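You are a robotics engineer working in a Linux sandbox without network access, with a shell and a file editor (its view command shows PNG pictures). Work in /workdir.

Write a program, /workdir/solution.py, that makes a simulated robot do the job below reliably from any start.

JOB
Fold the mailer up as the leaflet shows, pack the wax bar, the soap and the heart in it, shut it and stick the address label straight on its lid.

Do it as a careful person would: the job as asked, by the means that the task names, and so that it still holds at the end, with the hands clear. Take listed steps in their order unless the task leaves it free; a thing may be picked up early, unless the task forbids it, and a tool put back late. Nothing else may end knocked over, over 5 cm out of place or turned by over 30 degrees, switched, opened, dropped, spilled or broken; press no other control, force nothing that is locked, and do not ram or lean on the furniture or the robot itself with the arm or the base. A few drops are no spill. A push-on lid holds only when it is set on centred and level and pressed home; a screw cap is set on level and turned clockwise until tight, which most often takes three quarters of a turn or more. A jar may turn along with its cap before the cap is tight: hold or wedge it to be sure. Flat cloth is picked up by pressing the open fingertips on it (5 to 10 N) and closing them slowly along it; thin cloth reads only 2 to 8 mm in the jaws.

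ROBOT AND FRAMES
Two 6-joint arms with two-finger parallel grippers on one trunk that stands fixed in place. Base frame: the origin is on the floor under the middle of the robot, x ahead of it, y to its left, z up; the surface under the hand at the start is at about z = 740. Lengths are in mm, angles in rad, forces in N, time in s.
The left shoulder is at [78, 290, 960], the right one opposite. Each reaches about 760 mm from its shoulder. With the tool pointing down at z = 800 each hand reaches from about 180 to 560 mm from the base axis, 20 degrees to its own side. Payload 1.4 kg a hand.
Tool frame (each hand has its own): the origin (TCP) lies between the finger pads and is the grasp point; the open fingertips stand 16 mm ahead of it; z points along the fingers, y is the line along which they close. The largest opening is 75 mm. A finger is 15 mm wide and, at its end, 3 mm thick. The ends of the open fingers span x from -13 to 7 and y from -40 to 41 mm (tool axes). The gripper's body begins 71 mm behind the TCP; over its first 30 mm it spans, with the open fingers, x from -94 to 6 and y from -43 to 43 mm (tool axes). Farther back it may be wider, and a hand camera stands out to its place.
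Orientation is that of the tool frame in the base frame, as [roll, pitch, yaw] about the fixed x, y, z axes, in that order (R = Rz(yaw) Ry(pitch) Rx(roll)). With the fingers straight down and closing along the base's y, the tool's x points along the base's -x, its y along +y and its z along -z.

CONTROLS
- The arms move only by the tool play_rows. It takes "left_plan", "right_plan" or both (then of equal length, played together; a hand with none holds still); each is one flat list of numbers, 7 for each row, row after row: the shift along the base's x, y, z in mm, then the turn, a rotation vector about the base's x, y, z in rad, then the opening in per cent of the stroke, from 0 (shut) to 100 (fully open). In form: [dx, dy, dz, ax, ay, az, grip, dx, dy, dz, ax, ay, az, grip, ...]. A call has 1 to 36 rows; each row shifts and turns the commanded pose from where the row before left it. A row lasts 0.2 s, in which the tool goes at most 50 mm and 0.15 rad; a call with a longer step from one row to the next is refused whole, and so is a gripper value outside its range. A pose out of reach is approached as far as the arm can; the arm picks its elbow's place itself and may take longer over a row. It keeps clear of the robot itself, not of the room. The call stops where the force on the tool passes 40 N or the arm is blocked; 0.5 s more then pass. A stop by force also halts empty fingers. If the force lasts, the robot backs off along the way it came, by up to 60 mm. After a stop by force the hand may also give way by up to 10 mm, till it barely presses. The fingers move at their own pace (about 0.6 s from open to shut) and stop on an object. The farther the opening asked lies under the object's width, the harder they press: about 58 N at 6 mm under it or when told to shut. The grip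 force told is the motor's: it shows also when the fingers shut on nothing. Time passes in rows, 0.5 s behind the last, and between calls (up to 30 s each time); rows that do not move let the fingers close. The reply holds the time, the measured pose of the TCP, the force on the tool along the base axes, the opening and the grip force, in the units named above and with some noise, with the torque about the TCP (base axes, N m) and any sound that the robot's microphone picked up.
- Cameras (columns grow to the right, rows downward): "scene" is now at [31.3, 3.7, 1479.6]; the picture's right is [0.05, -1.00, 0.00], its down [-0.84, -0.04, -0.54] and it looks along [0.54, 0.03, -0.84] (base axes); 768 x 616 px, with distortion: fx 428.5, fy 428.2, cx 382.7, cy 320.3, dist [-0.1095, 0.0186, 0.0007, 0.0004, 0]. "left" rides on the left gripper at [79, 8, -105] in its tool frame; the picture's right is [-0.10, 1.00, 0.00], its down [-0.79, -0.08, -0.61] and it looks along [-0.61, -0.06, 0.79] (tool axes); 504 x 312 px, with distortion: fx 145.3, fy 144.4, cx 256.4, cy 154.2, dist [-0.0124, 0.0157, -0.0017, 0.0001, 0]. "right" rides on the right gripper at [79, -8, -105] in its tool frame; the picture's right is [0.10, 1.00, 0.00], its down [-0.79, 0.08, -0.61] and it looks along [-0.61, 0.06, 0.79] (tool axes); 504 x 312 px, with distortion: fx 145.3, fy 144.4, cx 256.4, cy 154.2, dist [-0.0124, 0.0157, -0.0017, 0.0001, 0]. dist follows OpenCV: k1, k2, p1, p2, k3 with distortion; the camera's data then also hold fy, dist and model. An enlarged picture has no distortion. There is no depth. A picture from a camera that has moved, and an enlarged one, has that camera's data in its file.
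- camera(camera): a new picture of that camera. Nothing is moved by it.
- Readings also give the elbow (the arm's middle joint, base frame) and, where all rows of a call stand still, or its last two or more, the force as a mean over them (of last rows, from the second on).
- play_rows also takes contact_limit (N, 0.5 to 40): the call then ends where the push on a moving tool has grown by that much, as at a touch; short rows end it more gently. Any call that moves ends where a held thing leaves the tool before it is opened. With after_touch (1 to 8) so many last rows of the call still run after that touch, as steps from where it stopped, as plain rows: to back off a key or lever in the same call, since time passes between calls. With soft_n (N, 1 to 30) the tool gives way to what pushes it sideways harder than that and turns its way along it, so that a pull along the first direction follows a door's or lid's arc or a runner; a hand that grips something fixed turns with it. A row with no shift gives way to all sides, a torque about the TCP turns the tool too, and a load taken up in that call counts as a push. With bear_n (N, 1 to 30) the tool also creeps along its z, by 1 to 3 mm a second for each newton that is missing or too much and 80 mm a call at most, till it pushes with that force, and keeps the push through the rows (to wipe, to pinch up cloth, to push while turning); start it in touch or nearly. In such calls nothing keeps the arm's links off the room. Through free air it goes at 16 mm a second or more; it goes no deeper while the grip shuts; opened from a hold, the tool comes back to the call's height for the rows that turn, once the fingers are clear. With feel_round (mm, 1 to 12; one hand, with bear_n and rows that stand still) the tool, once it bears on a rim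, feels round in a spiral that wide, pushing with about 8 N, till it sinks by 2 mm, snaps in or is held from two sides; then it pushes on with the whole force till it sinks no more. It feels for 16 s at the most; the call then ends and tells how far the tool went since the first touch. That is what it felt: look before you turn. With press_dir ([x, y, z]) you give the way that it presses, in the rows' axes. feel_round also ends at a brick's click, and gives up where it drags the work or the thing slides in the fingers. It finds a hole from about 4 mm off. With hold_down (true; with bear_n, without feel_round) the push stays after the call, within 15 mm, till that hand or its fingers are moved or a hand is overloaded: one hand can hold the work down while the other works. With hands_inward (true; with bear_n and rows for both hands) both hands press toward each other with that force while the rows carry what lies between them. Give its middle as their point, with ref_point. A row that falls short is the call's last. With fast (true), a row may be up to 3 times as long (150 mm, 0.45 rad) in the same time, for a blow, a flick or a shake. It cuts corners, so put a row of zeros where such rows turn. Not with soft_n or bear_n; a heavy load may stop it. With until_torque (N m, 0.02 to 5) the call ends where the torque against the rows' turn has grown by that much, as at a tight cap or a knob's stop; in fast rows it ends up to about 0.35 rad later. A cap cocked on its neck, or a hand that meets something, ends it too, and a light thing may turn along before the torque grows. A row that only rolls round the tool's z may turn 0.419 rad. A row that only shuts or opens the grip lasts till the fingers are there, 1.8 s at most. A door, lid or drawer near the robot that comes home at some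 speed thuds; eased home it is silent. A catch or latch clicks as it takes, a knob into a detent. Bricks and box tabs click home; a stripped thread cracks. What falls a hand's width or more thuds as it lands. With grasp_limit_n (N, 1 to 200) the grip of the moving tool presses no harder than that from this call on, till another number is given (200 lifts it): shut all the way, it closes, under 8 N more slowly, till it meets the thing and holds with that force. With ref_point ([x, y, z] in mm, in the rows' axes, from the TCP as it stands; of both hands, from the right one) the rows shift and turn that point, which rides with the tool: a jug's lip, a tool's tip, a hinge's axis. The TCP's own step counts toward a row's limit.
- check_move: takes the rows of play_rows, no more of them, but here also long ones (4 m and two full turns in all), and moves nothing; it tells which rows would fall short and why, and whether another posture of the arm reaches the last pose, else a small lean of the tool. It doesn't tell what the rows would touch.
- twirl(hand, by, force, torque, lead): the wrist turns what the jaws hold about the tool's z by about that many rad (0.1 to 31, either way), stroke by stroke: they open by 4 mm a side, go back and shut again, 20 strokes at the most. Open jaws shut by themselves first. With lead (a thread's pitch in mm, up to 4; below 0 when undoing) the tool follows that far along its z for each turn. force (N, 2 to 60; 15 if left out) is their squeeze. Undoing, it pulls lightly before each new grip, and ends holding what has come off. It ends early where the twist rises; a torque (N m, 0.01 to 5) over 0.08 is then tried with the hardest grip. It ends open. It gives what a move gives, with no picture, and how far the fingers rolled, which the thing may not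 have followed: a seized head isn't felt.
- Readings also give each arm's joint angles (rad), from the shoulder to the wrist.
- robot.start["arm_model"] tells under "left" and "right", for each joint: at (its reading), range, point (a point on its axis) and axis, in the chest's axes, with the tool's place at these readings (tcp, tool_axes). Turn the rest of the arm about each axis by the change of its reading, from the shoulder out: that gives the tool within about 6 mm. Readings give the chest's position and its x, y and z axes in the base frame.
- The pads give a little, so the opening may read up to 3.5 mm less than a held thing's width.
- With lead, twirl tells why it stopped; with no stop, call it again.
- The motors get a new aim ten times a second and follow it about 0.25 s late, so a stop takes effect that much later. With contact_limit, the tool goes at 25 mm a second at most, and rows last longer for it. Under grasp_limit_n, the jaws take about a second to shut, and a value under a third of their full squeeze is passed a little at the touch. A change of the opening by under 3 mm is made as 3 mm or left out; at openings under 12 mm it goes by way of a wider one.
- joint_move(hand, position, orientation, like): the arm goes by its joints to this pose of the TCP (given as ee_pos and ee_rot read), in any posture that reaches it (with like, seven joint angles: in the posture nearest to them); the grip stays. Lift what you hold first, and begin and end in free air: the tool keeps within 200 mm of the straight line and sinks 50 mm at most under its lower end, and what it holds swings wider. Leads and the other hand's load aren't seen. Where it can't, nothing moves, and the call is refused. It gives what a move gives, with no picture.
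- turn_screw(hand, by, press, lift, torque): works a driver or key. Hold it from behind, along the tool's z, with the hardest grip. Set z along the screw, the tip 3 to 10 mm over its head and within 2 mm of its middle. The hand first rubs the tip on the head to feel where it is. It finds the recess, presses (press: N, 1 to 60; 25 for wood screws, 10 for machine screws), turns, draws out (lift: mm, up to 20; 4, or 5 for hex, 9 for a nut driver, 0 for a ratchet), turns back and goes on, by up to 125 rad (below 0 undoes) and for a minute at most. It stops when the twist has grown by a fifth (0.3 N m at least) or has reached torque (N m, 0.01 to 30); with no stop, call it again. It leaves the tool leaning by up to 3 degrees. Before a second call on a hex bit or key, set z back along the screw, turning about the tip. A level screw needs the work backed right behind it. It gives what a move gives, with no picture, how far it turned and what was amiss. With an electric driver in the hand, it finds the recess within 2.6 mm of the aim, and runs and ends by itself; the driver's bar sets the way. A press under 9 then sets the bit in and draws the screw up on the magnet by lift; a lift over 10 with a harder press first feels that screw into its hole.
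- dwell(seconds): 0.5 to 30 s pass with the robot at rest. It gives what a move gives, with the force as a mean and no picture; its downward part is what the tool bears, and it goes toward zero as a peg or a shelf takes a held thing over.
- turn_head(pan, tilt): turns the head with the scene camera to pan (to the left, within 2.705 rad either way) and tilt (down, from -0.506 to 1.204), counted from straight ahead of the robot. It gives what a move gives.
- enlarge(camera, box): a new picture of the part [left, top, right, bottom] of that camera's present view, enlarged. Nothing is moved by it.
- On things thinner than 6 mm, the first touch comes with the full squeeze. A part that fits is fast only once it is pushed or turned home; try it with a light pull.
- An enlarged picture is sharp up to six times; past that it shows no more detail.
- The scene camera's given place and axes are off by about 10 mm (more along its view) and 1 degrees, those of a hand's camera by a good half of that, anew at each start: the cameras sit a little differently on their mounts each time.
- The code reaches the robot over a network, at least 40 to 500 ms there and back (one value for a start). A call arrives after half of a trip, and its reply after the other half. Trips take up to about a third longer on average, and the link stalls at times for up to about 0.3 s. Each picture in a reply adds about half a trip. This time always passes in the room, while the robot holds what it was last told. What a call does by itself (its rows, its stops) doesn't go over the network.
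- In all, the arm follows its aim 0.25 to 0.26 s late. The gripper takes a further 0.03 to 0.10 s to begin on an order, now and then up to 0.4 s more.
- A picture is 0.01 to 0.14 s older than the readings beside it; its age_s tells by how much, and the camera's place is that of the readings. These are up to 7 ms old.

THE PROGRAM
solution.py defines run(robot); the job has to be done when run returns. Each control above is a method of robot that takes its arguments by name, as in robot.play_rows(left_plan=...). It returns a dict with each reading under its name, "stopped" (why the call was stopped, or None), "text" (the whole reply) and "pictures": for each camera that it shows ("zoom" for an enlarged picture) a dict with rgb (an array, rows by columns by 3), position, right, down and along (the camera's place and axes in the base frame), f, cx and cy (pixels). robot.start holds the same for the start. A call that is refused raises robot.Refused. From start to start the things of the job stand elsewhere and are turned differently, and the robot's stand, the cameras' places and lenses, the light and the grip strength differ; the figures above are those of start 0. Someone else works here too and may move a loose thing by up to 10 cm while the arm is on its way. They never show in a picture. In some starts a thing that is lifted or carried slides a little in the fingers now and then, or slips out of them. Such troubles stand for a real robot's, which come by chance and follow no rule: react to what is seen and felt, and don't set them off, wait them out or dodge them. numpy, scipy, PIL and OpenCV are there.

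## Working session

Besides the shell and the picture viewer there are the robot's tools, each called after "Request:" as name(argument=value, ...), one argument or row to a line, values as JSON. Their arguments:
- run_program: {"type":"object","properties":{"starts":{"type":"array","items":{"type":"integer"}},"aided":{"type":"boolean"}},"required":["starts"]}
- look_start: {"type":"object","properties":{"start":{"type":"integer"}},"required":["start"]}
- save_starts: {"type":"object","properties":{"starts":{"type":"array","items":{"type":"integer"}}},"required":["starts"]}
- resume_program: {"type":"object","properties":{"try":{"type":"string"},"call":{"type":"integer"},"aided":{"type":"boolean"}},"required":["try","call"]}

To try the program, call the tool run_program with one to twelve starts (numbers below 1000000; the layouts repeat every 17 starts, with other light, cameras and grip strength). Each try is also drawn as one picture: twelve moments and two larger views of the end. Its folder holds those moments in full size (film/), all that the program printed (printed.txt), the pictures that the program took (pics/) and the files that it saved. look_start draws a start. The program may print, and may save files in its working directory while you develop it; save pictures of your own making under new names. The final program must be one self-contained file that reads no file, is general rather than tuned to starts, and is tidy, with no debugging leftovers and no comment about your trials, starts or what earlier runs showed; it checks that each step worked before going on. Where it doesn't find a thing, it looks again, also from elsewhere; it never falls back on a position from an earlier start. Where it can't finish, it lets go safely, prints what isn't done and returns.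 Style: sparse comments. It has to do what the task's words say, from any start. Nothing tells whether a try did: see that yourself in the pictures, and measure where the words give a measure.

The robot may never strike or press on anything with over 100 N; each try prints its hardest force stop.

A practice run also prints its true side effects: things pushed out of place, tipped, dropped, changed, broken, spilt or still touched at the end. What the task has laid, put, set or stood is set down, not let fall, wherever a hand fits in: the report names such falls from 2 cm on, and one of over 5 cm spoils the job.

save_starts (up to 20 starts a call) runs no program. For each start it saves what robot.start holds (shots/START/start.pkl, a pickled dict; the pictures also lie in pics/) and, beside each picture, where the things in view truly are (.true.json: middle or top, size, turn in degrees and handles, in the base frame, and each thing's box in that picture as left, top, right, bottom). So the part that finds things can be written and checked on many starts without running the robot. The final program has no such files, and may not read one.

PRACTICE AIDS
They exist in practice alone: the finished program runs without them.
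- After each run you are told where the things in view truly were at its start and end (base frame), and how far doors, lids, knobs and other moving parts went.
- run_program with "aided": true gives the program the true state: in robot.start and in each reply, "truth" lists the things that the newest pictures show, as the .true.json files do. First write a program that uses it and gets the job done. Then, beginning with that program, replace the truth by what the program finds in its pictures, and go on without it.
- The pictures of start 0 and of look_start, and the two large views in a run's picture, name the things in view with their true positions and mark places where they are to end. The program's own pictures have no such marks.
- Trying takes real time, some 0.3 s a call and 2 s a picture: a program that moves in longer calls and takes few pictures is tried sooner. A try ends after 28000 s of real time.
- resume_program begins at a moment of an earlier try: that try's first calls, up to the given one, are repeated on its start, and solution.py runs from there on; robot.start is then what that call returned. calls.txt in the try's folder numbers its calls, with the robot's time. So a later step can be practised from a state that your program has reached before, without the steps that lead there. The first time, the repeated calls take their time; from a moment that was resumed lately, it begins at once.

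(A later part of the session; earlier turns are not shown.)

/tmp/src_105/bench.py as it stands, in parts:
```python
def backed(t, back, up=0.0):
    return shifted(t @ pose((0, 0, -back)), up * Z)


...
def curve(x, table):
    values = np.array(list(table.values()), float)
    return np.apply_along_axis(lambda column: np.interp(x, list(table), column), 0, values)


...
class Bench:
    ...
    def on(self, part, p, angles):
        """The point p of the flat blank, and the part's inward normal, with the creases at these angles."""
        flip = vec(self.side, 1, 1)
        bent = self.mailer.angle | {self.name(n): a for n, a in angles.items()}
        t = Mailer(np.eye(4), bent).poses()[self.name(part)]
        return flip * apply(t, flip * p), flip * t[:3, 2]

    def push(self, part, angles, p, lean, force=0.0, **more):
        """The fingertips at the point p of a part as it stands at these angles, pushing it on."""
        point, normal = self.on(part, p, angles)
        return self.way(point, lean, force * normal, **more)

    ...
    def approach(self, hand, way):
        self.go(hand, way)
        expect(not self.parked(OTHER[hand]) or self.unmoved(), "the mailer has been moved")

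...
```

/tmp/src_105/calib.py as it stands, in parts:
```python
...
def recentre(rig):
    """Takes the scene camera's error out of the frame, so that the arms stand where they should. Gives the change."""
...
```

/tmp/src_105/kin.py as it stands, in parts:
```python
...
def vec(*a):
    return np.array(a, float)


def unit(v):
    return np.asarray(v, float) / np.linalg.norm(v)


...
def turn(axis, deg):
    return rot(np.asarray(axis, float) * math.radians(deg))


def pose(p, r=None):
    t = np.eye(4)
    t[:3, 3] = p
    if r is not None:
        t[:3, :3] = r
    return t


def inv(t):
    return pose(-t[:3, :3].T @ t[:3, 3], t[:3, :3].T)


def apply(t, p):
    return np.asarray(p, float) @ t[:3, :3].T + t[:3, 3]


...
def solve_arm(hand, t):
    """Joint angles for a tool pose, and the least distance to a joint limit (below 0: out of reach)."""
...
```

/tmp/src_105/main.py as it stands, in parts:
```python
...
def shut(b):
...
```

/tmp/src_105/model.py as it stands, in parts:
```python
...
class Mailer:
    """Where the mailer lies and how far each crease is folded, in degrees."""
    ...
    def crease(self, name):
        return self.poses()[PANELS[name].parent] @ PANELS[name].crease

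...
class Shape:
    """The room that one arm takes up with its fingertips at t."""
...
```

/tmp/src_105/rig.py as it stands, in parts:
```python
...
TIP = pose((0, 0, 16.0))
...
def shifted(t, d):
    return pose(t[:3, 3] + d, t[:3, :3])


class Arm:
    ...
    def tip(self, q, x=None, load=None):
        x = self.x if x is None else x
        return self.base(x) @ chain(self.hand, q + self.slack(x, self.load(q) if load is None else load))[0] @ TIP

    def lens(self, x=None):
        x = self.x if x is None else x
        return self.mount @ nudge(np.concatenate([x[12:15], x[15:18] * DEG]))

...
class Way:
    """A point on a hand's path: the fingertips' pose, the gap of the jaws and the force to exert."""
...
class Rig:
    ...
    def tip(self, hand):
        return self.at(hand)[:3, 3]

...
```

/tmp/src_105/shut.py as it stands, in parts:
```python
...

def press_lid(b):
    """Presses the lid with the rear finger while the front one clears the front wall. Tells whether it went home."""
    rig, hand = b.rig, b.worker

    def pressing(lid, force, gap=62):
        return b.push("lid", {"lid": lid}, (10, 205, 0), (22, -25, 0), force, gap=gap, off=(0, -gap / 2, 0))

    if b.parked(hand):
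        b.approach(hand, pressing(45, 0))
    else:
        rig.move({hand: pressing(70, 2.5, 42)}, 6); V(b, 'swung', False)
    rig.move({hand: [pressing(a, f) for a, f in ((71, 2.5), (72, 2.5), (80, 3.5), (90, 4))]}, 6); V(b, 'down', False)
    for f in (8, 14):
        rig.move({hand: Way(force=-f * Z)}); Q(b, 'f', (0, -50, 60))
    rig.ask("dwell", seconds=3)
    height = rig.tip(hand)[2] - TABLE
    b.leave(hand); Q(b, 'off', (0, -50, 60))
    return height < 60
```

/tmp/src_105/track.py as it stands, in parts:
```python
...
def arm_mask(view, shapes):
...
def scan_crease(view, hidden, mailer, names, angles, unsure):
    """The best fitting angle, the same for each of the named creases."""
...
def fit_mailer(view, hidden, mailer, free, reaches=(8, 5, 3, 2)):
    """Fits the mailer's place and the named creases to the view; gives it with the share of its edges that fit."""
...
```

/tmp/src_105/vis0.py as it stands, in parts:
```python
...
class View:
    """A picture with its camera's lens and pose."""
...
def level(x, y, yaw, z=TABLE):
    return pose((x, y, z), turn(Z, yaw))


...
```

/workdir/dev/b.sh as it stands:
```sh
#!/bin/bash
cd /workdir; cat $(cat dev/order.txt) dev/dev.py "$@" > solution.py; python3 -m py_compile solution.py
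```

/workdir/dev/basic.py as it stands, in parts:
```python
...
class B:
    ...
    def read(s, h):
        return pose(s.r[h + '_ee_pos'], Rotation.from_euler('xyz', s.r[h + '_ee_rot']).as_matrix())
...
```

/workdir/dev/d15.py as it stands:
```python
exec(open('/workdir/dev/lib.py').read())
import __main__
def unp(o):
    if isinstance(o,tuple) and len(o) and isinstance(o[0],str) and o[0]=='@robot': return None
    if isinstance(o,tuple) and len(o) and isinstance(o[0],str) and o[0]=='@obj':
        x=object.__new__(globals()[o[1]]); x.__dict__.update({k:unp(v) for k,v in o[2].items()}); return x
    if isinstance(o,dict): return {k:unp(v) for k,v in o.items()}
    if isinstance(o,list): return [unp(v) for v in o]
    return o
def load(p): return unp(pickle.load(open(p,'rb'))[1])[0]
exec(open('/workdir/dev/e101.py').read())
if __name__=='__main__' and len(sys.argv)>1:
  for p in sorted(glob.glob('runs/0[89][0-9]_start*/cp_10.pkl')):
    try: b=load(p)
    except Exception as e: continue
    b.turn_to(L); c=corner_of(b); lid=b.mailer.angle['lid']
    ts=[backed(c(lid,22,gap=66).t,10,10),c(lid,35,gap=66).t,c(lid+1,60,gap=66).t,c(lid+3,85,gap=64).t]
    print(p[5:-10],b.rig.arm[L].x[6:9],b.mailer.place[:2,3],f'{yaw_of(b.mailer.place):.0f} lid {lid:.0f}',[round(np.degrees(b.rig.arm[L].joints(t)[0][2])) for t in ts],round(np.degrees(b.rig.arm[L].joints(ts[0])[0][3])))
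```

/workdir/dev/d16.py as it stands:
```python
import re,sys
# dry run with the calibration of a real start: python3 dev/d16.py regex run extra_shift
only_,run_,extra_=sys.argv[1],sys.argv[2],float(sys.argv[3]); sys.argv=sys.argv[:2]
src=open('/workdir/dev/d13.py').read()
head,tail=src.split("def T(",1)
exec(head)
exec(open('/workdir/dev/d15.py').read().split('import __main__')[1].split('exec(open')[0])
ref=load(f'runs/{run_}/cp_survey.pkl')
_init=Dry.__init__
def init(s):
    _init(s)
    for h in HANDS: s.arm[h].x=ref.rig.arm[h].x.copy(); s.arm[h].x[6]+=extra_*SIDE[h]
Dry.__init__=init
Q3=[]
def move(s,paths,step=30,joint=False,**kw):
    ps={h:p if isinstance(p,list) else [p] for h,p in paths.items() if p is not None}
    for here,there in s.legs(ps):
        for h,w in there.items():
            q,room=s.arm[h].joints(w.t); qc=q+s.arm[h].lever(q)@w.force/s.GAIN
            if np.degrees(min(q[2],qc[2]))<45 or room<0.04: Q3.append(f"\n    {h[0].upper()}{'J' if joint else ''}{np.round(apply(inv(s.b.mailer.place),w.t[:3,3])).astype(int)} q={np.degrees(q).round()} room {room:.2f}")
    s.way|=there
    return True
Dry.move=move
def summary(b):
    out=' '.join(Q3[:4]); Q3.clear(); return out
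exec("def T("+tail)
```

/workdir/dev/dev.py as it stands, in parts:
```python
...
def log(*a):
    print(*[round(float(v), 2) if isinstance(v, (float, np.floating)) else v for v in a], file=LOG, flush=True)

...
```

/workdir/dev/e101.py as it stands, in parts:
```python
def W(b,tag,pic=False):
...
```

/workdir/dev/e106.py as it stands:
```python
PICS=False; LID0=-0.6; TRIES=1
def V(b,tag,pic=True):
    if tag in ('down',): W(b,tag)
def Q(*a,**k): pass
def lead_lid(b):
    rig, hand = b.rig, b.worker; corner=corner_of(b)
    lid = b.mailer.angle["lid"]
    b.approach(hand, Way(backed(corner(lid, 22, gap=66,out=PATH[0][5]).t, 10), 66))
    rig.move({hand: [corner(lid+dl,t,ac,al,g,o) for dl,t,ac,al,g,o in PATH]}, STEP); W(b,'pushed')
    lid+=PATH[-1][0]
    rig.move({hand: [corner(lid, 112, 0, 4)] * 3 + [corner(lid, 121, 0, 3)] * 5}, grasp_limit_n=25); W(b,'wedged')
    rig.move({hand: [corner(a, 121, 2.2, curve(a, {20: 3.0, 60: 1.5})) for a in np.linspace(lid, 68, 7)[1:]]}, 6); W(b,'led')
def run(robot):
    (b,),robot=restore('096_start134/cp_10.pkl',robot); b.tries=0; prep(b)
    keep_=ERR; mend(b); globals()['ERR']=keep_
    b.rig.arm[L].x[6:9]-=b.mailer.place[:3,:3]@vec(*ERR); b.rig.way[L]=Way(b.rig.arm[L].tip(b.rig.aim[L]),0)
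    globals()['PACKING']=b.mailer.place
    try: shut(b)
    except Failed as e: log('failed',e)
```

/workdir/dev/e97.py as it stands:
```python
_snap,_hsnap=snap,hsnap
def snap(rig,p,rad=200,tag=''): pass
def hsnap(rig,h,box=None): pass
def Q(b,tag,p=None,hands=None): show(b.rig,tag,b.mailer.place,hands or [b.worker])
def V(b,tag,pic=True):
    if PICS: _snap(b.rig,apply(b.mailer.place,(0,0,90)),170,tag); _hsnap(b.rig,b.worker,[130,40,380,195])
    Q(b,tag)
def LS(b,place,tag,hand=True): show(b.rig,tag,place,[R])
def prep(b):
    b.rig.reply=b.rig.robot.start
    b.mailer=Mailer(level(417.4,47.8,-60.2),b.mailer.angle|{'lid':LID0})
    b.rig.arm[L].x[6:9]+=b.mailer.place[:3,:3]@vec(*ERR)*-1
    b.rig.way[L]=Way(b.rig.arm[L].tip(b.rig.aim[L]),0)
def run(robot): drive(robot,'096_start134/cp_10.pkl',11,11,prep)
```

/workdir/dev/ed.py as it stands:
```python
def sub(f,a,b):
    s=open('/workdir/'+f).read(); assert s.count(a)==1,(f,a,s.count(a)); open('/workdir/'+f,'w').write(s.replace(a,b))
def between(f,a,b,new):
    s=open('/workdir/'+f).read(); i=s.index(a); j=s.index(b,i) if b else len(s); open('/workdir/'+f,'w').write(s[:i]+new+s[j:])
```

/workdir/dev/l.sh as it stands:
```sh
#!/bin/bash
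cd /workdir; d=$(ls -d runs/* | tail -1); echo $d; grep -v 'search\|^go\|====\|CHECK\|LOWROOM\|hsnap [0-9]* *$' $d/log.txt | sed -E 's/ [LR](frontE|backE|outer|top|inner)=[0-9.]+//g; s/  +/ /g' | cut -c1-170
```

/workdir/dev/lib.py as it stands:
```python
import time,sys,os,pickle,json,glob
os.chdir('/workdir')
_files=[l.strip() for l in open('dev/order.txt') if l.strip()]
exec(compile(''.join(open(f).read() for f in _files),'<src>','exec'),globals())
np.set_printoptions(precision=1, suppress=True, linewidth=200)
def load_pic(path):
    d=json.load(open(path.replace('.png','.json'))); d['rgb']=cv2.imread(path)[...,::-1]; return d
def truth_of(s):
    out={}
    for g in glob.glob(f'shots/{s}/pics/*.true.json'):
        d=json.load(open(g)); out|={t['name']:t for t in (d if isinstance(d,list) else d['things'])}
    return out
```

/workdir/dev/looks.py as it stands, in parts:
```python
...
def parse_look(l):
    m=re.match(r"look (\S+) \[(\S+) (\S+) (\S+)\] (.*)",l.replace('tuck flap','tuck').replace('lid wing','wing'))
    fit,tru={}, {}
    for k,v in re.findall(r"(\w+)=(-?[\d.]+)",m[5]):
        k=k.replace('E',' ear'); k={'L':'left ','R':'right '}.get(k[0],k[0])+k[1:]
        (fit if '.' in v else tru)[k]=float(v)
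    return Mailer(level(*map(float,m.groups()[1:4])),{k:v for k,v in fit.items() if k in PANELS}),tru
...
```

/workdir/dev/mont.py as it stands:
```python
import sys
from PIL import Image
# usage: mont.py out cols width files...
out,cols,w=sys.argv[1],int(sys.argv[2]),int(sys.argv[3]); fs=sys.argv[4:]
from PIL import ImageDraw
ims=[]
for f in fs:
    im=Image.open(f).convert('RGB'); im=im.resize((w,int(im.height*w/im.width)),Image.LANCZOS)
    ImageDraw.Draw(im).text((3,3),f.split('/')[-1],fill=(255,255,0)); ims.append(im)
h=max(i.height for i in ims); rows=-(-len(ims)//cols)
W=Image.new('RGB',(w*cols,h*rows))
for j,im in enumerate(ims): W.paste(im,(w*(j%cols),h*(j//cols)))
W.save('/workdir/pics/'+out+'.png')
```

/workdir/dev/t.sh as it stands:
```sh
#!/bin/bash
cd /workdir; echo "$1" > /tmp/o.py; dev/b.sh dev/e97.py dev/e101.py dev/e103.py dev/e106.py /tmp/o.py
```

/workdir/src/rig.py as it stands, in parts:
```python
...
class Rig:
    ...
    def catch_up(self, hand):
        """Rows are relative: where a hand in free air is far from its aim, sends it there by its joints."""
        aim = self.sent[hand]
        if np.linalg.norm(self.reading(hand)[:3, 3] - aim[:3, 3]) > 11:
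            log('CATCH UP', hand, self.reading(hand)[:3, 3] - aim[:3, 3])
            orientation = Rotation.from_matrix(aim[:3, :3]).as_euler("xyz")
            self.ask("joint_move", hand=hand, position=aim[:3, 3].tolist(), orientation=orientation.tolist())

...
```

Request:
resume_program(
  try="095_start134",
  call=496,
  aided=true,
)

```text
start 134: the program ran to its end; ended at 1228 s after 20 calls; force stops 0; side effects: none; picture: runs/106_start134/film.png
truly, at the start (base frame, mm): mailer middle [478.0, -89.0, 741.0], turned -35.0 degrees; wax bar middle [375.0, 274.0, 748.0], turned 34.0 degrees; mailer inside top [481.0, -86.0, 743.0], turned -35.0 degrees; soap middle [558.0, 378.0, 748.0], turned 45.0 degrees; heart middle [648.0, 253.0, 748.0], turned 164.0 degrees; address label middle [412.0, -371.0, 815.0], turned -126.0 degrees; mailer left front ear middle [328.0, -92.0, 741.0], turned to -0.0 degrees (shut 90.0, open 0.0); mailer left wall top middle [344.0, 6.0, 741.0], turned to -0.0 degrees (shut 90.0, open 0.0); mailer left inner wall middle [316.0, 26.0, 741.0], turned to 0.0 degrees (shut 90.0, open 0.0); mailer left outer wall middle [372.0, -14.0, 741.0], turned to 0.0 degrees (shut 90.0, open 0.0); mailer front wall middle [426.0, -163.0, 741.0], turned to 0.0 degrees (shut 90.0, open 0.0); mailer left back ear middle [431.0, 54.0, 741.0], turned to 0.0 degrees (shut 90.0, open 0.0); mailer left lid wing middle [492.0, 122.0, 741.0], turned to 0.0 degrees (shut 90.0, open 0.0); mailer back wall middle [531.0, -15.0, 741.0], turned to -0.0 degrees (shut 90.0, open 0.0); mailer right front ear middle [526.0, -232.0, 741.0], turned to -0.0 degrees (shut 90.0, open 0.0); mailer right outer wall middle [584.0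, -164.0, 741.0], turned to 0.0 degrees (shut 90.0, open 0.0)
truly, at the end (base frame, mm): mailer middle [417.0, 34.0, 741.0], turned -62.0 degrees; wax bar middle [399.0, 79.0, 751.0], turned 28.0 degrees; mailer inside top [421.0, 36.0, 743.0], turned -62.0 degrees; soap middle [446.0, -16.0, 751.0], turned 30.0 degrees; heart middle [431.0, 40.0, 751.0], turned 115.0 degrees; address label middle [412.0, -371.0, 815.0], turned -126.0 degrees; label feeder middle [446.0, -394.0, 777.0], turned -126.0 degrees; mailer left wall top middle [373.0, 118.0, 804.0], turned to 90.7 degrees (shut 90.0, open 0.0); mailer left outer wall middle [371.0, 121.0, 773.0], turned to 89.6 degrees (shut 90.0, open 0.0); mailer left inner wall middle [375.0, 115.0, 773.0], turned to 88.6 degrees (shut 90.0, open 0.0); mailer left lid wing middle [377.0, 111.0, 779.0], turned to 89.0 degrees (shut 90.0, open 0.0); mailer left front ear middle [344.0, 102.0, 772.0], turned to 89.5 degrees (shut 90.0, open 0.0)
truly, parts that move: mailer left front ear turns from 90 (shut) to 0 (open) degrees: -0 at the start, -0 to 89.5 on the way, 89.5 at the end; mailer left wall top turns from 90 (shut) to 0 (open) degrees: -0 at the start, -0 to 90.8 on the way, 90.7 at the end; mailer left inner wall turns from 90 (shut) to 0 (open) degrees: 0 at the start, 0 to 88.6 on the way, 88.6 at the end; mailer left outer wall turns from 90 (shut) to 0 (open) degrees: 0 at the start, 0 to 89.6 on the way, 89.6 at the end; mailer front wall turns from 90 (shut) to 0 (open) degrees: 0 at the start, 0 to 89.8 on the way, 89.3 at the end; mailer left back ear turns from 90 (shut) to 0 (open) degrees: 0 at the start, 0 to 0 on the way, 0 at the end; mailer left lid wing turns from 90 (shut) to 0 (open) degrees: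 0 at the start, 0 to 89 on the way, 89 at the end; mailer back wall turns from 90 (shut) to 0 (open) degrees: -0 at the start, -0 to 91.2 on the way, 91.1 at the end
```

```bash
cd /workdir; dev/l.sh | grep -v 'hsnap\|^look' | tail -22
```

```text
runs/106_start134
502 pushed lid 10 tuck 111 back 91 box[0. 0.] F[-13.5 30.6 -3.3] R[-26.5 -19.9] e[-3.6 -2.2 0.9] f[ 1.1 1.1 -4.7] g55
504 wedged lid 6 tuck 128 back 91 box[0. 0.] F[-12.6 40.5 -3.5] R[-28.3 -2. ] e[-2.5 -3.6 -1.4] f[ 1. 1.6 -3.7] g39
506 led lid 66 tuck 131 back 91 box[0. 0.] F[-12.2 44.7 -0.6] R[-33.4 -2.2] e[-2.1 2. -0.4] f[ 0.1 0. -2. ] g39
509 down lid 91 tuck 88 back 91 box[-0.5 -0.9] F[ -9.9 19.3 -11.9] R[-43.2 -3.6] e[-5.3 4.7 -0.3] f[ 1.1 -0.2 -4.4] g62
lid 86.16
```

```bash
cd /workdir; dev/t.sh "ERR=(0,-6,4); STEP=4; PATH=[(0,35,0,0,66,47),(5,60,.5,1.2,66,46),(7,85,0,2.6,62,44),(8,106,0,3.5,54,42)]"
```

```text
(no output)
```

Request:
resume_program(
  try="095_start134",
  call=496,
  aided=true,
)

```text
start 134: the program ran to its end; ended at 1228 s after 20 calls; force stops 0; side effects: none; picture: runs/107_start134/film.png
truly, at the start (base frame, mm): mailer middle [478.0, -89.0, 741.0], turned -35.0 degrees; wax bar middle [375.0, 274.0, 748.0], turned 34.0 degrees; mailer inside top [481.0, -86.0, 743.0], turned -35.0 degrees; soap middle [558.0, 378.0, 748.0], turned 45.0 degrees; heart middle [648.0, 253.0, 748.0], turned 164.0 degrees; address label middle [412.0, -371.0, 815.0], turned -126.0 degrees; mailer left front ear middle [328.0, -92.0, 741.0], turned to -0.0 degrees (shut 90.0, open 0.0); mailer left wall top middle [344.0, 6.0, 741.0], turned to -0.0 degrees (shut 90.0, open 0.0); mailer left inner wall middle [316.0, 26.0, 741.0], turned to 0.0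 degrees (shut 90.0, open 0.0); mailer left outer wall middle [372.0, -14.0, 741.0], turned to 0.0 degrees (shut 90.0, open 0.0); mailer front wall middle [426.0, -163.0, 741.0], turned to 0.0 degrees (shut 90.0, open 0.0); mailer left back ear middle [431.0, 54.0, 741.0], turned to 0.0 degrees (shut 90.0, open 0.0); mailer left lid wing middle [492.0, 122.0, 741.0], turned to 0.0 degrees (shut 90.0, open 0.0); mailer back wall middle [531.0, -15.0, 741.0], turned to -0.0 degrees (shut 90.0, open 0.0); mailer right front ear middle [526.0, -232.0, 741.0], turned to -0.0 degrees (shut 90.0, open 0.0); mailer right outer wall middle [584.0, -164.0, 741.0], turned to 0.0 degrees (shut 90.0, open 0.0)
truly, at the end (base frame, mm): mailer middle [417.0, 34.0, 741.0], turned -62.0 degrees; wax bar middle [399.0, 78.0, 751.0], turned 28.0 degrees; mailer inside top [421.0, 35.0, 743.0], turned -62.0 degrees; soap middle [445.0, -16.0, 751.0], turned 30.0 degrees; heart middle [431.0, 40.0, 751.0], turned 115.0 degrees; address label middle [412.0, -371.0, 815.0], turned -126.0 degrees; label feeder middle [446.0, -394.0, 777.0], turned -126.0 degrees; mailer left wall top middle [373.0, 118.0, 804.0], turned to 90.7 degrees (shut 90.0, open 0.0); mailer left outer wall middle [371.0, 121.0, 773.0], turned to 89.6 degrees (shut 90.0, open 0.0); mailer left inner wall middle [374.0, 114.0, 773.0], turned to 88.6 degrees (shut 90.0, open 0.0); mailer left lid wing middle [377.0, 111.0, 779.0], turned to 89.0 degrees (shut 90.0, open 0.0); mailer left front ear middle [343.0, 102.0, 772.0], turned to 89.5 degrees (shut 90.0, open 0.0)
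truly, parts that move: mailer left front ear turns from 90 (shut) to 0 (open) degrees: -0 at the start, -0 to 89.5 on the way, 89.5 at the end; mailer left wall top turns from 90 (shut) to 0 (open) degrees: -0 at the start, -0 to 90.8 on the way, 90.7 at the end; mailer left inner wall turns from 90 (shut) to 0 (open) degrees: 0 at the start, 0 to 88.6 on the way, 88.6 at the end; mailer left outer wall turns from 90 (shut) to 0 (open) degrees: 0 at the start, 0 to 89.6 on the way, 89.6 at the end; mailer front wall turns from 90 (shut) to 0 (open) degrees: 0 at the start, 0 to 89.8 on the way, 89.3 at the end; mailer left back ear turns from 90 (shut) to 0 (open) degrees: 0 at the start, 0 to 0 on the way, 0 at the end; mailer left lid wing turns from 90 (shut) to 0 (open) degrees: 0 at the start, 0 to 89.1 on the way, 89 at the end; mailer back wall turns from 90 (shut) to 0 (open) degrees: -0 at the start, -0 to 91.2 on the way, 91 at the end
```

```bash
cd /workdir; dev/l.sh | grep -v 'hsnap\|^look' | tail -22;  dev/t.sh "ERR=(0,8,-3); STEP=4; PATH=[(0,35,0,0,66,47),(5,60,.5,1.2,66,46),(7,85,0,2.6,62,44),(8,106,0,3.5,54,42)]"
```

```text
runs/107_start134
502 pushed lid 9 tuck 105 back 91 box[0. 0.] F[-13.3 40.4 -3.8] R[-23.7 -9.3] e[-3.4 -0.3 -2.5] f[ 0.8 1. -3.6] g54
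504 wedged lid 9 tuck 122 back 91 box[0. 0.] F[-12.9 38.6 -4.2] R[-24.1 0.6] e[-2.9 -0.5 -2.5] f[ 1. 1. -3.2] g37
506 led lid 69 tuck 121 back 91 box[0. 0.] F[-12.7 37.2 -2.5] R[-24.1 -1.8] e[-2.5 1.1 -5.5] f[-0.3 -0.6 -0.5] g38
509 down lid 91 tuck 88 back 91 box[-0.5 -0.9] F[-13. 19.7 -21.9] R[-33. -3.3] e[-8.4 4.6 -4.9] f[ 0.8 -1.1 -2.6] g62
lid 90.86
```

Request:
resume_program(
  try="095_start134",
  call=496,
  aided=true,
)

```text
start 134: the program ran to its end; ended at 1229 s after 20 calls; force stops 0; side effects: none; picture: runs/108_start134/film.png
truly, at the start (base frame, mm): mailer middle [478.0, -89.0, 741.0], turned -35.0 degrees; wax bar middle [375.0, 274.0, 748.0], turned 34.0 degrees; mailer inside top [481.0, -86.0, 743.0], turned -35.0 degrees; soap middle [558.0, 378.0, 748.0], turned 45.0 degrees; heart middle [648.0, 253.0, 748.0], turned 164.0 degrees; address label middle [412.0, -371.0, 815.0], turned -126.0 degrees; mailer left front ear middle [328.0, -92.0, 741.0], turned to -0.0 degrees (shut 90.0, open 0.0); mailer left wall top middle [344.0, 6.0, 741.0], turned to -0.0 degrees (shut 90.0, open 0.0); mailer left inner wall middle [316.0, 26.0, 741.0], turned to 0.0 degrees (shut 90.0, open 0.0); mailer left outer wall middle [372.0, -14.0, 741.0], turned to 0.0 degrees (shut 90.0, open 0.0); mailer front wall middle [426.0, -163.0, 741.0], turned to 0.0 degrees (shut 90.0, open 0.0); mailer left back ear middle [431.0, 54.0, 741.0], turned to 0.0 degrees (shut 90.0, open 0.0); mailer left lid wing middle [492.0, 122.0, 741.0], turned to 0.0 degrees (shut 90.0, open 0.0); mailer back wall middle [531.0, -15.0, 741.0], turned to -0.0 degrees (shut 90.0, open 0.0); mailer right front ear middle [526.0, -232.0,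 741.0], turned to -0.0 degrees (shut 90.0, open 0.0); mailer right outer wall middle [584.0, -164.0, 741.0], turned to 0.0 degrees (shut 90.0, open 0.0)
truly, at the end (base frame, mm): mailer middle [419.0, 37.0, 741.0], turned -62.0 degrees; wax bar middle [400.0, 81.0, 751.0], turned 28.0 degrees; mailer inside top [422.0, 39.0, 743.0], turned -62.0 degrees; soap middle [446.0, -14.0, 751.0], turned 29.0 degrees; heart middle [432.0, 42.0, 751.0], turned 115.0 degrees; address label middle [412.0, -371.0, 815.0], turned -126.0 degrees; label feeder middle [446.0, -394.0, 777.0], turned -126.0 degrees; mailer left lid wing middle [380.0, 116.0, 834.0], turned to 87.9 degrees (shut 90.0, open 0.0); mailer left wall top middle [375.0, 121.0, 804.0], turned to 90.7 degrees (shut 90.0, open 0.0); mailer left outer wall middle [373.0, 124.0, 773.0], turned to 89.6 degrees (shut 90.0, open 0.0); mailer left inner wall middle [377.0, 118.0, 773.0], turned to 88.6 degrees (shut 90.0, open 0.0); mailer left front ear middle [346.0, 106.0, 771.0], turned to 89.5 degrees (shut 90.0, open 0.0)
truly, parts that move: mailer left front ear turns from 90 (shut) to 0 (open) degrees: -0 at the start, -0 to 89.5 on the way, 89.5 at the end; mailer left wall top turns from 90 (shut) to 0 (open) degrees: -0 at the start, -0 to 90.8 on the way, 90.7 at the end; mailer left inner wall turns from 90 (shut) to 0 (open) degrees: 0 at the start, 0 to 88.6 on the way, 88.6 at the end; mailer left outer wall turns from 90 (shut) to 0 (open) degrees: 0 at the start, 0 to 89.6 on the way, 89.6 at the end; mailer front wall turns from 90 (shut) to 0 (open) degrees: 0 at the start, 0 to 90.7 on the way, 90.5 at the end; mailer left back ear turns from 90 (shut) to 0 (open) degrees: 0 at the start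, 0 to 0 on the way, 0 at the end; mailer left lid wing turns from 90 (shut) to 0 (open) degrees: 0 at the start, 0 to 88.6 on the way, 87.9 at the end; mailer back wall turns from 90 (shut) to 0 (open) degrees: -0 at the start, -0 to 91.2 on the way, 91.1 at the end
```

```bash
cd /workdir; dev/l.sh | grep -v 'hsnap\|^look' | tail -22
```

```text
runs/108_start134
502 pushed lid 12 tuck 117 back 91 box[0. 0.] F[-13.9 25.2 -3. ] R[-29.2 -24.5] e[-4.1 -3.1 2.5] f[ 1.5 1.4 -5.5] g55
504 wedged lid 5 tuck 134 back 91 box[0. 0.] F[-13.1 44.5 -2.9] R[-33.7 -3.1] e[-3. -3.9 -3.5] f[ 0.9 1.5 -3.1] g40
506 led lid 64 tuck 137 back 91 box[0. 0.] F[-12.4 48.8 -0.8] R[-38.2 -1.6] e[-2.5 3.6 2.7] f[ 1. 0.5 -2.7] g38
509 down lid 64 tuck 106 back 91 box[0.5 0.9] F[-11. 43.9 -1.2] R[-46.3 -4.8] e[-5.7 15.4 33. ] f[ 5.6 5.1 -17.7] g62
lid 76.76
failed the lid doesn't stay shut
```

```bash
cd /workdir; python3 - <<'EOF'
exec(open('dev/ed.py').read())
between('src/shut.py','def lead_lid(b):','def press_lid(b):','''def lead_lid(b):
    """Wedges the corner of lid and tuck between the fingers and leads it down, the tuck behind the front wall."""
    rig, hand = b.rig, b.worker

    def corner(lid, tuck, across=0.0, along=0.0, gap=None):
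        """The front finger on the tuck, pushing across and along the lid, and the rear one on the lid or a gap away."""
        def tips(angle):
            angles, out = {"lid": lid, "tuck": angle}, curve(tuck, {50: 284, 106: 279, 121: 277})
            return b.on("lid", (10, 212, 0), angles)[0], b.on("tuck", (10, out, 0), angles)[0]

        rear, front = tips(max(tuck, 112))
        span, normal = rear - front, b.on("lid", Z, {"lid": lid})[1]
        gap = gap or np.linalg.norm(span)
        force, slope = across * normal + along * np.cross(X, normal), math.degrees(math.atan2(span[2], span[1]))
        way = b.way(tips(tuck)[1] + gap / 2 * unit(span), (33, 0, 0), force, gap)
        way.t = pose(way.t[:3, 3], turn(b.mailer.place[:3, 0], slope) @ way.t[:3, :3])
        return way

    lid = b.mailer.angle["lid"]
    b.approach(hand, Way(backed(corner(lid, 22, gap=66).t, 10), 66))
    # The lid gives way to the push. A finger that doesn't go with it slides off toward the crease.
    pushes = ((0, 35, 0, 0, 66), (5, 60, 0.5, 1.2, 66), (7, 85, 0, 2.6, 62), (8, 106, 0, 3.5, 54))
    rig.move({hand: [corner(lid + given, *push) for given, *push in pushes]}, 4); V(b, 'pushed', False)
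    rig.move({hand: [corner(lid + 8, 112, 0, 3.5)] * 3 + [corner(lid + 8, 121, 0, 2.8)] * 5}, grasp_limit_n=25); V(b, 'wedged', False)
    rig.move({hand: [corner(a, 121, 2.2, curve(a, {20: 2.8, 60: 1.5})) for a in np.linspace(lid + 8, 68, 7)[1:]]}, 6); V(b, 'led', False)


''')
sub('src/shut.py','''(10, 205, 0), (22, -25, 0), force''','''(10, 205, 0), (22, curve(lid, {72: -15, 85: -25}), 0), force''')
between('dev/e106.py','def V(','def run(','def V(b,tag,pic=True): W(b,tag)\ndef Q(*a,**k): pass\n')
EOF
python3 dev/d16.py pack 096_start151 0 | grep -v ': $';python3 dev/d13.py pack | tail -2;  dev/t.sh "ERR=(0,8,-3)"
```

```text
pack 8 : L:tuck -17, L:lid -5
pack 9 : L:tuck -21
```

Request:
resume_program(
  try="095_start134",
  call=496,
  aided=true,
)

```text
start 134: the program ran to its end; ended at 1229 s after 21 calls; force stops 0; side effects: none; picture: runs/109_start134/film.png
truly, at the start (base frame, mm): mailer middle [478.0, -89.0, 741.0], turned -35.0 degrees; wax bar middle [375.0, 274.0, 748.0], turned 34.0 degrees; mailer inside top [481.0, -86.0, 743.0], turned -35.0 degrees; soap middle [558.0, 378.0, 748.0], turned 45.0 degrees; heart middle [648.0, 253.0, 748.0], turned 164.0 degrees; address label middle [412.0, -371.0, 815.0], turned -126.0 degrees; mailer left front ear middle [328.0, -92.0, 741.0], turned to -0.0 degrees (shut 90.0, open 0.0); mailer left wall top middle [344.0, 6.0, 741.0], turned to -0.0 degrees (shut 90.0, open 0.0); mailer left inner wall middle [316.0, 26.0, 741.0], turned to 0.0 degrees (shut 90.0, open 0.0); mailer left outer wall middle [372.0, -14.0, 741.0], turned to 0.0 degrees (shut 90.0, open 0.0); mailer front wall middle [426.0, -163.0, 741.0], turned to 0.0 degrees (shut 90.0, open 0.0);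 mailer left back ear middle [431.0, 54.0, 741.0], turned to 0.0 degrees (shut 90.0, open 0.0); mailer left lid wing middle [492.0, 122.0, 741.0], turned to 0.0 degrees (shut 90.0, open 0.0); mailer back wall middle [531.0, -15.0, 741.0], turned to -0.0 degrees (shut 90.0, open 0.0); mailer right front ear middle [526.0, -232.0, 741.0], turned to -0.0 degrees (shut 90.0, open 0.0); mailer right outer wall middle [584.0, -164.0, 741.0], turned to 0.0 degrees (shut 90.0, open 0.0)
truly, at the end (base frame, mm): mailer middle [420.0, 35.0, 741.0], turned -62.0 degrees; wax bar middle [401.0, 79.0, 751.0], turned 28.0 degrees; mailer inside top [424.0, 37.0, 743.0], turned -62.0 degrees; soap middle [448.0, -15.0, 751.0], turned 29.0 degrees; heart middle [433.0, 41.0, 751.0], turned 115.0 degrees; address label middle [412.0, -371.0, 815.0], turned -126.0 degrees; label feeder middle [446.0, -394.0, 777.0], turned -126.0 degrees; mailer left wall top middle [376.0, 119.0, 804.0], turned to 90.7 degrees (shut 90.0, open 0.0); mailer left outer wall middle [375.0, 122.0, 773.0], turned to 89.6 degrees (shut 90.0, open 0.0); mailer left inner wall middle [378.0, 116.0, 773.0], turned to 88.6 degrees (shut 90.0, open 0.0); mailer left lid wing middle [380.0, 113.0, 779.0], turned to 89.0 degrees (shut 90.0, open 0.0); mailer left front ear middle [347.0, 104.0, 772.0], turned to 89.5 degrees (shut 90.0, open 0.0)
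truly, parts that move: mailer left front ear turns from 90 (shut) to 0 (open) degrees: -0 at the start, -0 to 89.5 on the way, 89.5 at the end; mailer left wall top turns from 90 (shut) to 0 (open) degrees: -0 at the start, -0 to 90.8 on the way, 90.7 at the end; mailer left inner wall turns from 90 (shut) to 0 (open) degrees: 0 at the start, 0 to 88.6 on the way, 88.6 at the end; mailer left outer wall turns from 90 (shut) to 0 (open) degrees: 0 at the start, 0 to 89.6 on the way, 89.6 at the end; mailer front wall turns from 90 (shut) to 0 (open) degrees: 0 at the start, 0 to 89.8 on the way, 89.3 at the end; mailer left back ear turns from 90 (shut) to 0 (open) degrees: 0 at the start, 0 to 0 on the way, 0 at the end; mailer left lid wing turns from 90 (shut) to 0 (open) degrees: 0 at the start, 0 to 89 on the way, 89 at the end; mailer back wall turns from 90 (shut) to 0 (open) degrees: -0 at the start, -0 to 91.2 on the way, 91.1 at the end
```

```bash
cd /workdir; dev/l.sh | grep -v 'hsnap\|^look' | tail -22; dev/t.sh "ERR=(0,-7,5)"
```

```text
runs/109_start134
502 pushed lid 11 tuck 114 back 91 box[0. 0.] F[-12.9 26.9 -4.1] R[-25.5 -23.5] e[-2.9 -3.9 4.4] f[ 1.8 1.5 -5.9] g55
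504 wedged lid 5 tuck 132 back 91 box[0. 0.] F[-12.4 41.5 -2.8] R[-31. -1.6] e[-2.3 -5.2 -2. ] f[ 1. 1.7 -3.4] g37
506 led lid 66 tuck 136 back 91 box[0. 0.] F[-11.6 46. 0.2] R[-37.3 -2.5] e[-1.6 3. 1.6] f[ 0.8 0.4 -2.1] g37
508 swung lid 71 tuck 108 back 91 box[0.5 0.9] F[-9.9 18.2 1. ] R[-41. -3.4] e[-1.3 -0.7 -0.4] f[ 0.6 -0.5 -2.8] g42
510 down lid 91 tuck 88 back 91 box[0. 2.2] F[-6.6 19.6 -8.2] R[-47.2 -4. ] e[-1.7 7.7 2.9] f[ 0.9 -0.6 -4.6] g63
lid 73.63
failed the lid doesn't stay shut
```

Request:
resume_program(
  try="095_start134",
  call=496,
  aided=true,
)

```text
start 134: the program ran to its end; ended at 1228 s after 21 calls; force stops 0; side effects: none; picture: runs/110_start134/film.png
truly, at the start (base frame, mm): mailer middle [478.0, -89.0, 741.0], turned -35.0 degrees; wax bar middle [375.0, 274.0, 748.0], turned 34.0 degrees; mailer inside top [481.0, -86.0, 743.0], turned -35.0 degrees; soap middle [558.0, 378.0, 748.0], turned 45.0 degrees; heart middle [648.0, 253.0, 748.0], turned 164.0 degrees; address label middle [412.0, -371.0, 815.0], turned -126.0 degrees; mailer left front ear middle [328.0, -92.0, 741.0], turned to -0.0 degrees (shut 90.0, open 0.0); mailer left wall top middle [344.0, 6.0, 741.0], turned to -0.0 degrees (shut 90.0, open 0.0); mailer left inner wall middle [316.0, 26.0, 741.0], turned to 0.0 degrees (shut 90.0, open 0.0); mailer left outer wall middle [372.0, -14.0, 741.0], turned to 0.0 degrees (shut 90.0, open 0.0); mailer front wall middle [426.0, -163.0, 741.0], turned to 0.0 degrees (shut 90.0, open 0.0); mailer left back ear middle [431.0, 54.0, 741.0], turned to 0.0 degrees (shut 90.0, open 0.0); mailer left lid wing middle [492.0, 122.0, 741.0], turned to 0.0 degrees (shut 90.0, open 0.0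); mailer back wall middle [531.0, -15.0, 741.0], turned to -0.0 degrees (shut 90.0, open 0.0); mailer right front ear middle [526.0, -232.0, 741.0], turned to -0.0 degrees (shut 90.0, open 0.0); mailer right outer wall middle [584.0, -164.0, 741.0], turned to 0.0 degrees (shut 90.0, open 0.0)
truly, at the end (base frame, mm): mailer middle [415.0, 33.0, 741.0], turned -62.0 degrees; wax bar middle [397.0, 77.0, 751.0], turned 28.0 degrees; mailer inside top [419.0, 35.0, 743.0], turned -62.0 degrees; soap middle [444.0, -17.0, 751.0], turned 30.0 degrees; heart middle [429.0, 39.0, 751.0], turned 115.0 degrees; address label middle [412.0, -371.0, 815.0], turned -126.0 degrees; label feeder middle [446.0, -394.0, 777.0], turned -126.0 degrees; mailer left wall top middle [371.0, 117.0, 804.0], turned to 90.7 degrees (shut 90.0, open 0.0); mailer left outer wall middle [369.0, 120.0, 773.0], turned to 89.6 degrees (shut 90.0, open 0.0); mailer left inner wall middle [372.0, 113.0, 773.0], turned to 88.6 degrees (shut 90.0, open 0.0); mailer left lid wing middle [375.0, 110.0, 779.0], turned to 89.1 degrees (shut 90.0, open 0.0); mailer left front ear middle [341.0, 101.0, 772.0], turned to 89.5 degrees (shut 90.0, open 0.0)
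truly, parts that move: mailer left front ear turns from 90 (shut) to 0 (open) degrees: -0 at the start, -0 to 89.5 on the way, 89.5 at the end; mailer left wall top turns from 90 (shut) to 0 (open) degrees: -0 at the start, -0 to 90.8 on the way, 90.7 at the end; mailer left inner wall turns from 90 (shut) to 0 (open) degrees: 0 at the start, 0 to 88.6 on the way, 88.6 at the end; mailer left outer wall turns from 90 (shut) to 0 (open) degrees: 0 at the start, 0 to 89.6 on the way, 89.6 at the end; mailer front wall turns from 90 (shut) to 0 (open) degrees: 0 at the start, 0 to 89.8 on the way, 89.2 at the end; mailer left back ear turns from 90 (shut) to 0 (open) degrees: 0 at the start, 0 to 0 on the way, 0 at the end; mailer left lid wing turns from 90 (shut) to 0 (open) degrees: 0 at the start, 0 to 89.1 on the way, 89.1 at the end; mailer back wall turns from 90 (shut) to 0 (open) degrees: -0 at the start, -0 to 91.2 on the way, 91.2 at the end
```

```bash
cd /workdir; dev/l.sh | grep -v 'hsnap\|^look' | tail -22
```

```text
runs/110_start134
502 pushed lid 9 tuck 104 back 91 box[0. 0.] F[-13.4 41.4 -3.3] R[-21.9 -9.7] e[-3.6 0.9 -3. ] f[ 0.7 0.8 -3.4] g55
504 wedged lid 6 tuck 125 back 91 box[-0. -2.2] F[-13.1 39.5 -4.3] R[-23.6 0.6] e[-3.1 1.7 -3.8] f[ 0.6 0.4 -2.2] g37
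506 led lid 68 tuck 123 back 91 box[-0. -2.2] F[-13.1 37.9 -2.5] R[-24. -1.3] e[-2.9 1.4 -5.9] f[ 0.1 -0.7 -1. ] g37
508 swung lid 72 tuck 103 back 91 box[-0. -2.2] F[-12.4 14.3 -7.7] R[-29.2 -4.1] e[-4.4 0.4 -4.4] f[ 0.8 -0.8 -1.6] g41
510 down lid 91 tuck 88 back 91 box[-0.5 -3.1] F[-12.5 19.4 -20.9] R[-34.4 -3.4] e[-7.8 4.4 -5.6] f[ 0.6 -1.2 -2.1] g62
lid 90.86
```

```bash
cd /workdir; grep -H '^lid [0-9]' runs/0[89]*/log.txt | awk -F'[: ]' '{printf "%s ", $3}' | tr ' ' '\n' | sort -n | tr '\n' ' '; echo; python3 dev/mont.py a 3 630 $(for r in 108 109 110; do ls runs/${r}_*/s*.jpg | tail -1; done)
```

```text
10.97 10.97 47.0 72.06 78.33 81.46 81.46 81.46 81.46 84.6 84.6 84.6 84.6 84.6 84.6 84.6 84.6 84.6 86.16 86.16 86.16 86.16 86.16 86.16 86.16 86.16 86.16 86.16 86.16 86.16 86.16 86.16 86.16 86.16 86.16 86.16 86.16 86.16 86.16 86.16 86.16 86.16 86.16 86.16 86.16 86.16 86.16 86.16 86.16 86.16 86.16 86.16 86.16 86.16 86.16 86.16 86.16 86.16 86.16 86.16 86.16 86.16 86.16 86.16 86.16 86.16 86.16 86.16 86.16 86.16 86.16 86.16 86.16 86.16 86.16 86.16 86.16 86.16 87.73 87.73 87.73 87.73 87.73 87.73 87.73 89.3 
```

View /workdir/pics/a.png

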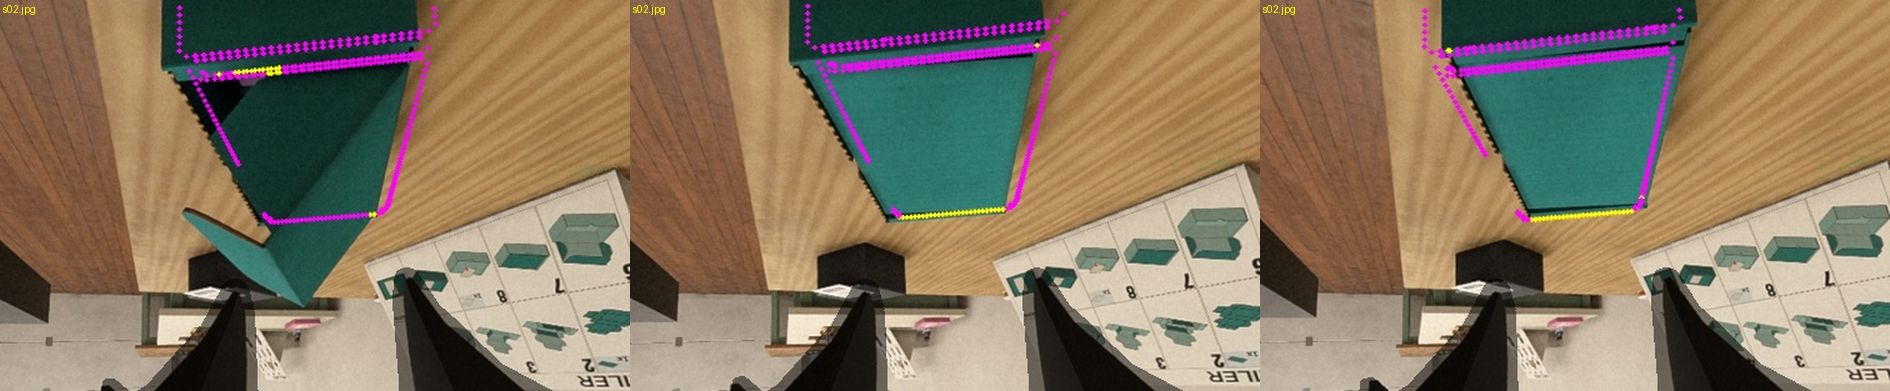

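```bash
cd /workdir; grep -H '^lid [0-9]' runs/0[89]*/log.txt | awk -F'[: ]' '$3<80'; cat > dev/v60.py <<'EOF'
exec(open('/workdir/dev/d15.py').read())
def case(run,cp,place,errs,mended=False):
    b=load(cp); arm=b.rig.arm[L]
    if mended: recentre(b.rig)
    pics=[]
    for p in sorted(glob.glob(f'runs/{run}/pics/*_zoom.json'),key=lambda p:int(os.path.basename(p).split('_')[0])):
        d=json.load(open(p)); pos=apply(inv(place),d['position'])
        if -280<pos[0]<-150 and 130<pos[2]<260 and abs(pos[1])<70 and d['along'][2]>-.6 : pics.append(p)
    if not pics: print(run,'none'); return
    v=View(load_pic(pics[-1].replace('.json','.png')))
    q=solve_arm(L,v.given@inv(arm.mount)@inv(TIP))[0]; t=arm.tip(q); out=[]
    for e in errs:
        tt=shifted(t,-place[:3,:3]@vec(*e)); v.pose=tt@arm.lens(); hidden=arm_mask(v,[Shape(arm,tt,62)])
        m=Mailer(place,b.mailer.angle|{'lid':90.5,'tuck':89})
        a=scan_crease(v,hidden,m,['lid'],(0,90),['tuck']).angle['lid']
        m2,sh=fit_mailer(v,hidden,m,[],(28,14,8))
        c=scan_crease(v,hidden,m2,['lid'],(0,90),['tuck']).angle['lid']
        out.append(f'{a:.0f}>{c:.0f}({sh:.2f})')
    print(run,*out,flush=True)
E=[(0,0,0),(0,8,-3),(0,-7,5),(5,4,4)]
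import re
def last_place(run):
    ls=open(f'runs/{run}/log.txt').read().split('\n'); i=max(k for k,l in enumerate(ls) if l.startswith('lid '))
    x,y,w=map(float,re.search(r'\[(\S+) (\S+) (\S+)\]',ls[i-1]).groups()); return level(x,y,w)
for r in ['105','106','108','109','110','104']: case(r+'_start134','runs/096_start134/cp_10.pkl',last_place(r+'_start134'),E,True)
for d in sorted(glob.glob('runs/096_*'))[1:6]+sorted(glob.glob('runs/085_start[67][56]')): r=d[5:]; case(r,d+'/cp_10.pkl',last_place(r),E)
EOF
python3 dev/v60.py
```

```text
runs/082_start61/log.txt:lid 10.97
runs/082_start61/log.txt:lid 10.97
runs/082_start61/log.txt:lid 72.06
runs/084_start66/log.txt:lid 47.0
runs/085_start66/log.txt:lid 78.33
105_start134 58>58(0.19) 60>58(0.16) 58>61(0.18) 63>60(0.19)
106_start134 86>86(0.32) 75>86(0.39) 91>89(0.12) 88>89(0.15)
108_start134 89>42(0.26) 77>42(0.28) 44>44(0.23) 89>44(0.20)
109_start134 86>88(0.34) 75>86(0.28) 91>89(0.12) 89>89(0.13)
110_start134 86>86(0.38) 72>85(0.49) 91>89(0.12) 88>88(0.14)
104_start134 none
096_start135 85>86(0.34) 83>88(0.30) 91>89(0.14) 86>88(0.16)
096_start136 85>85(0.77) 72>85(0.85) 91>89(0.43) 88>89(0.39)
096_start137 88>88(0.29) 80>86(0.34) 91>89(0.10) 88>89(0.09)
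096_start138 89>86(0.55) 74>89(0.49) 91>89(0.20) 89>89(0.22)
096_start139 85>86(0.35) 74>81(0.27) 91>89(0.15) 88>88(0.09)
085_start66 86>85(0.51) 91>83(0.54) 91>89(0.36) 83>88(0.38)
085_start75 81>80(0.21) 80>69(0.27) 89>85(0.26) 81>85(0.26)
085_start76 86>86(0.55) 72>89(0.52) 91>89(0.44) 88>89(0.38)
```

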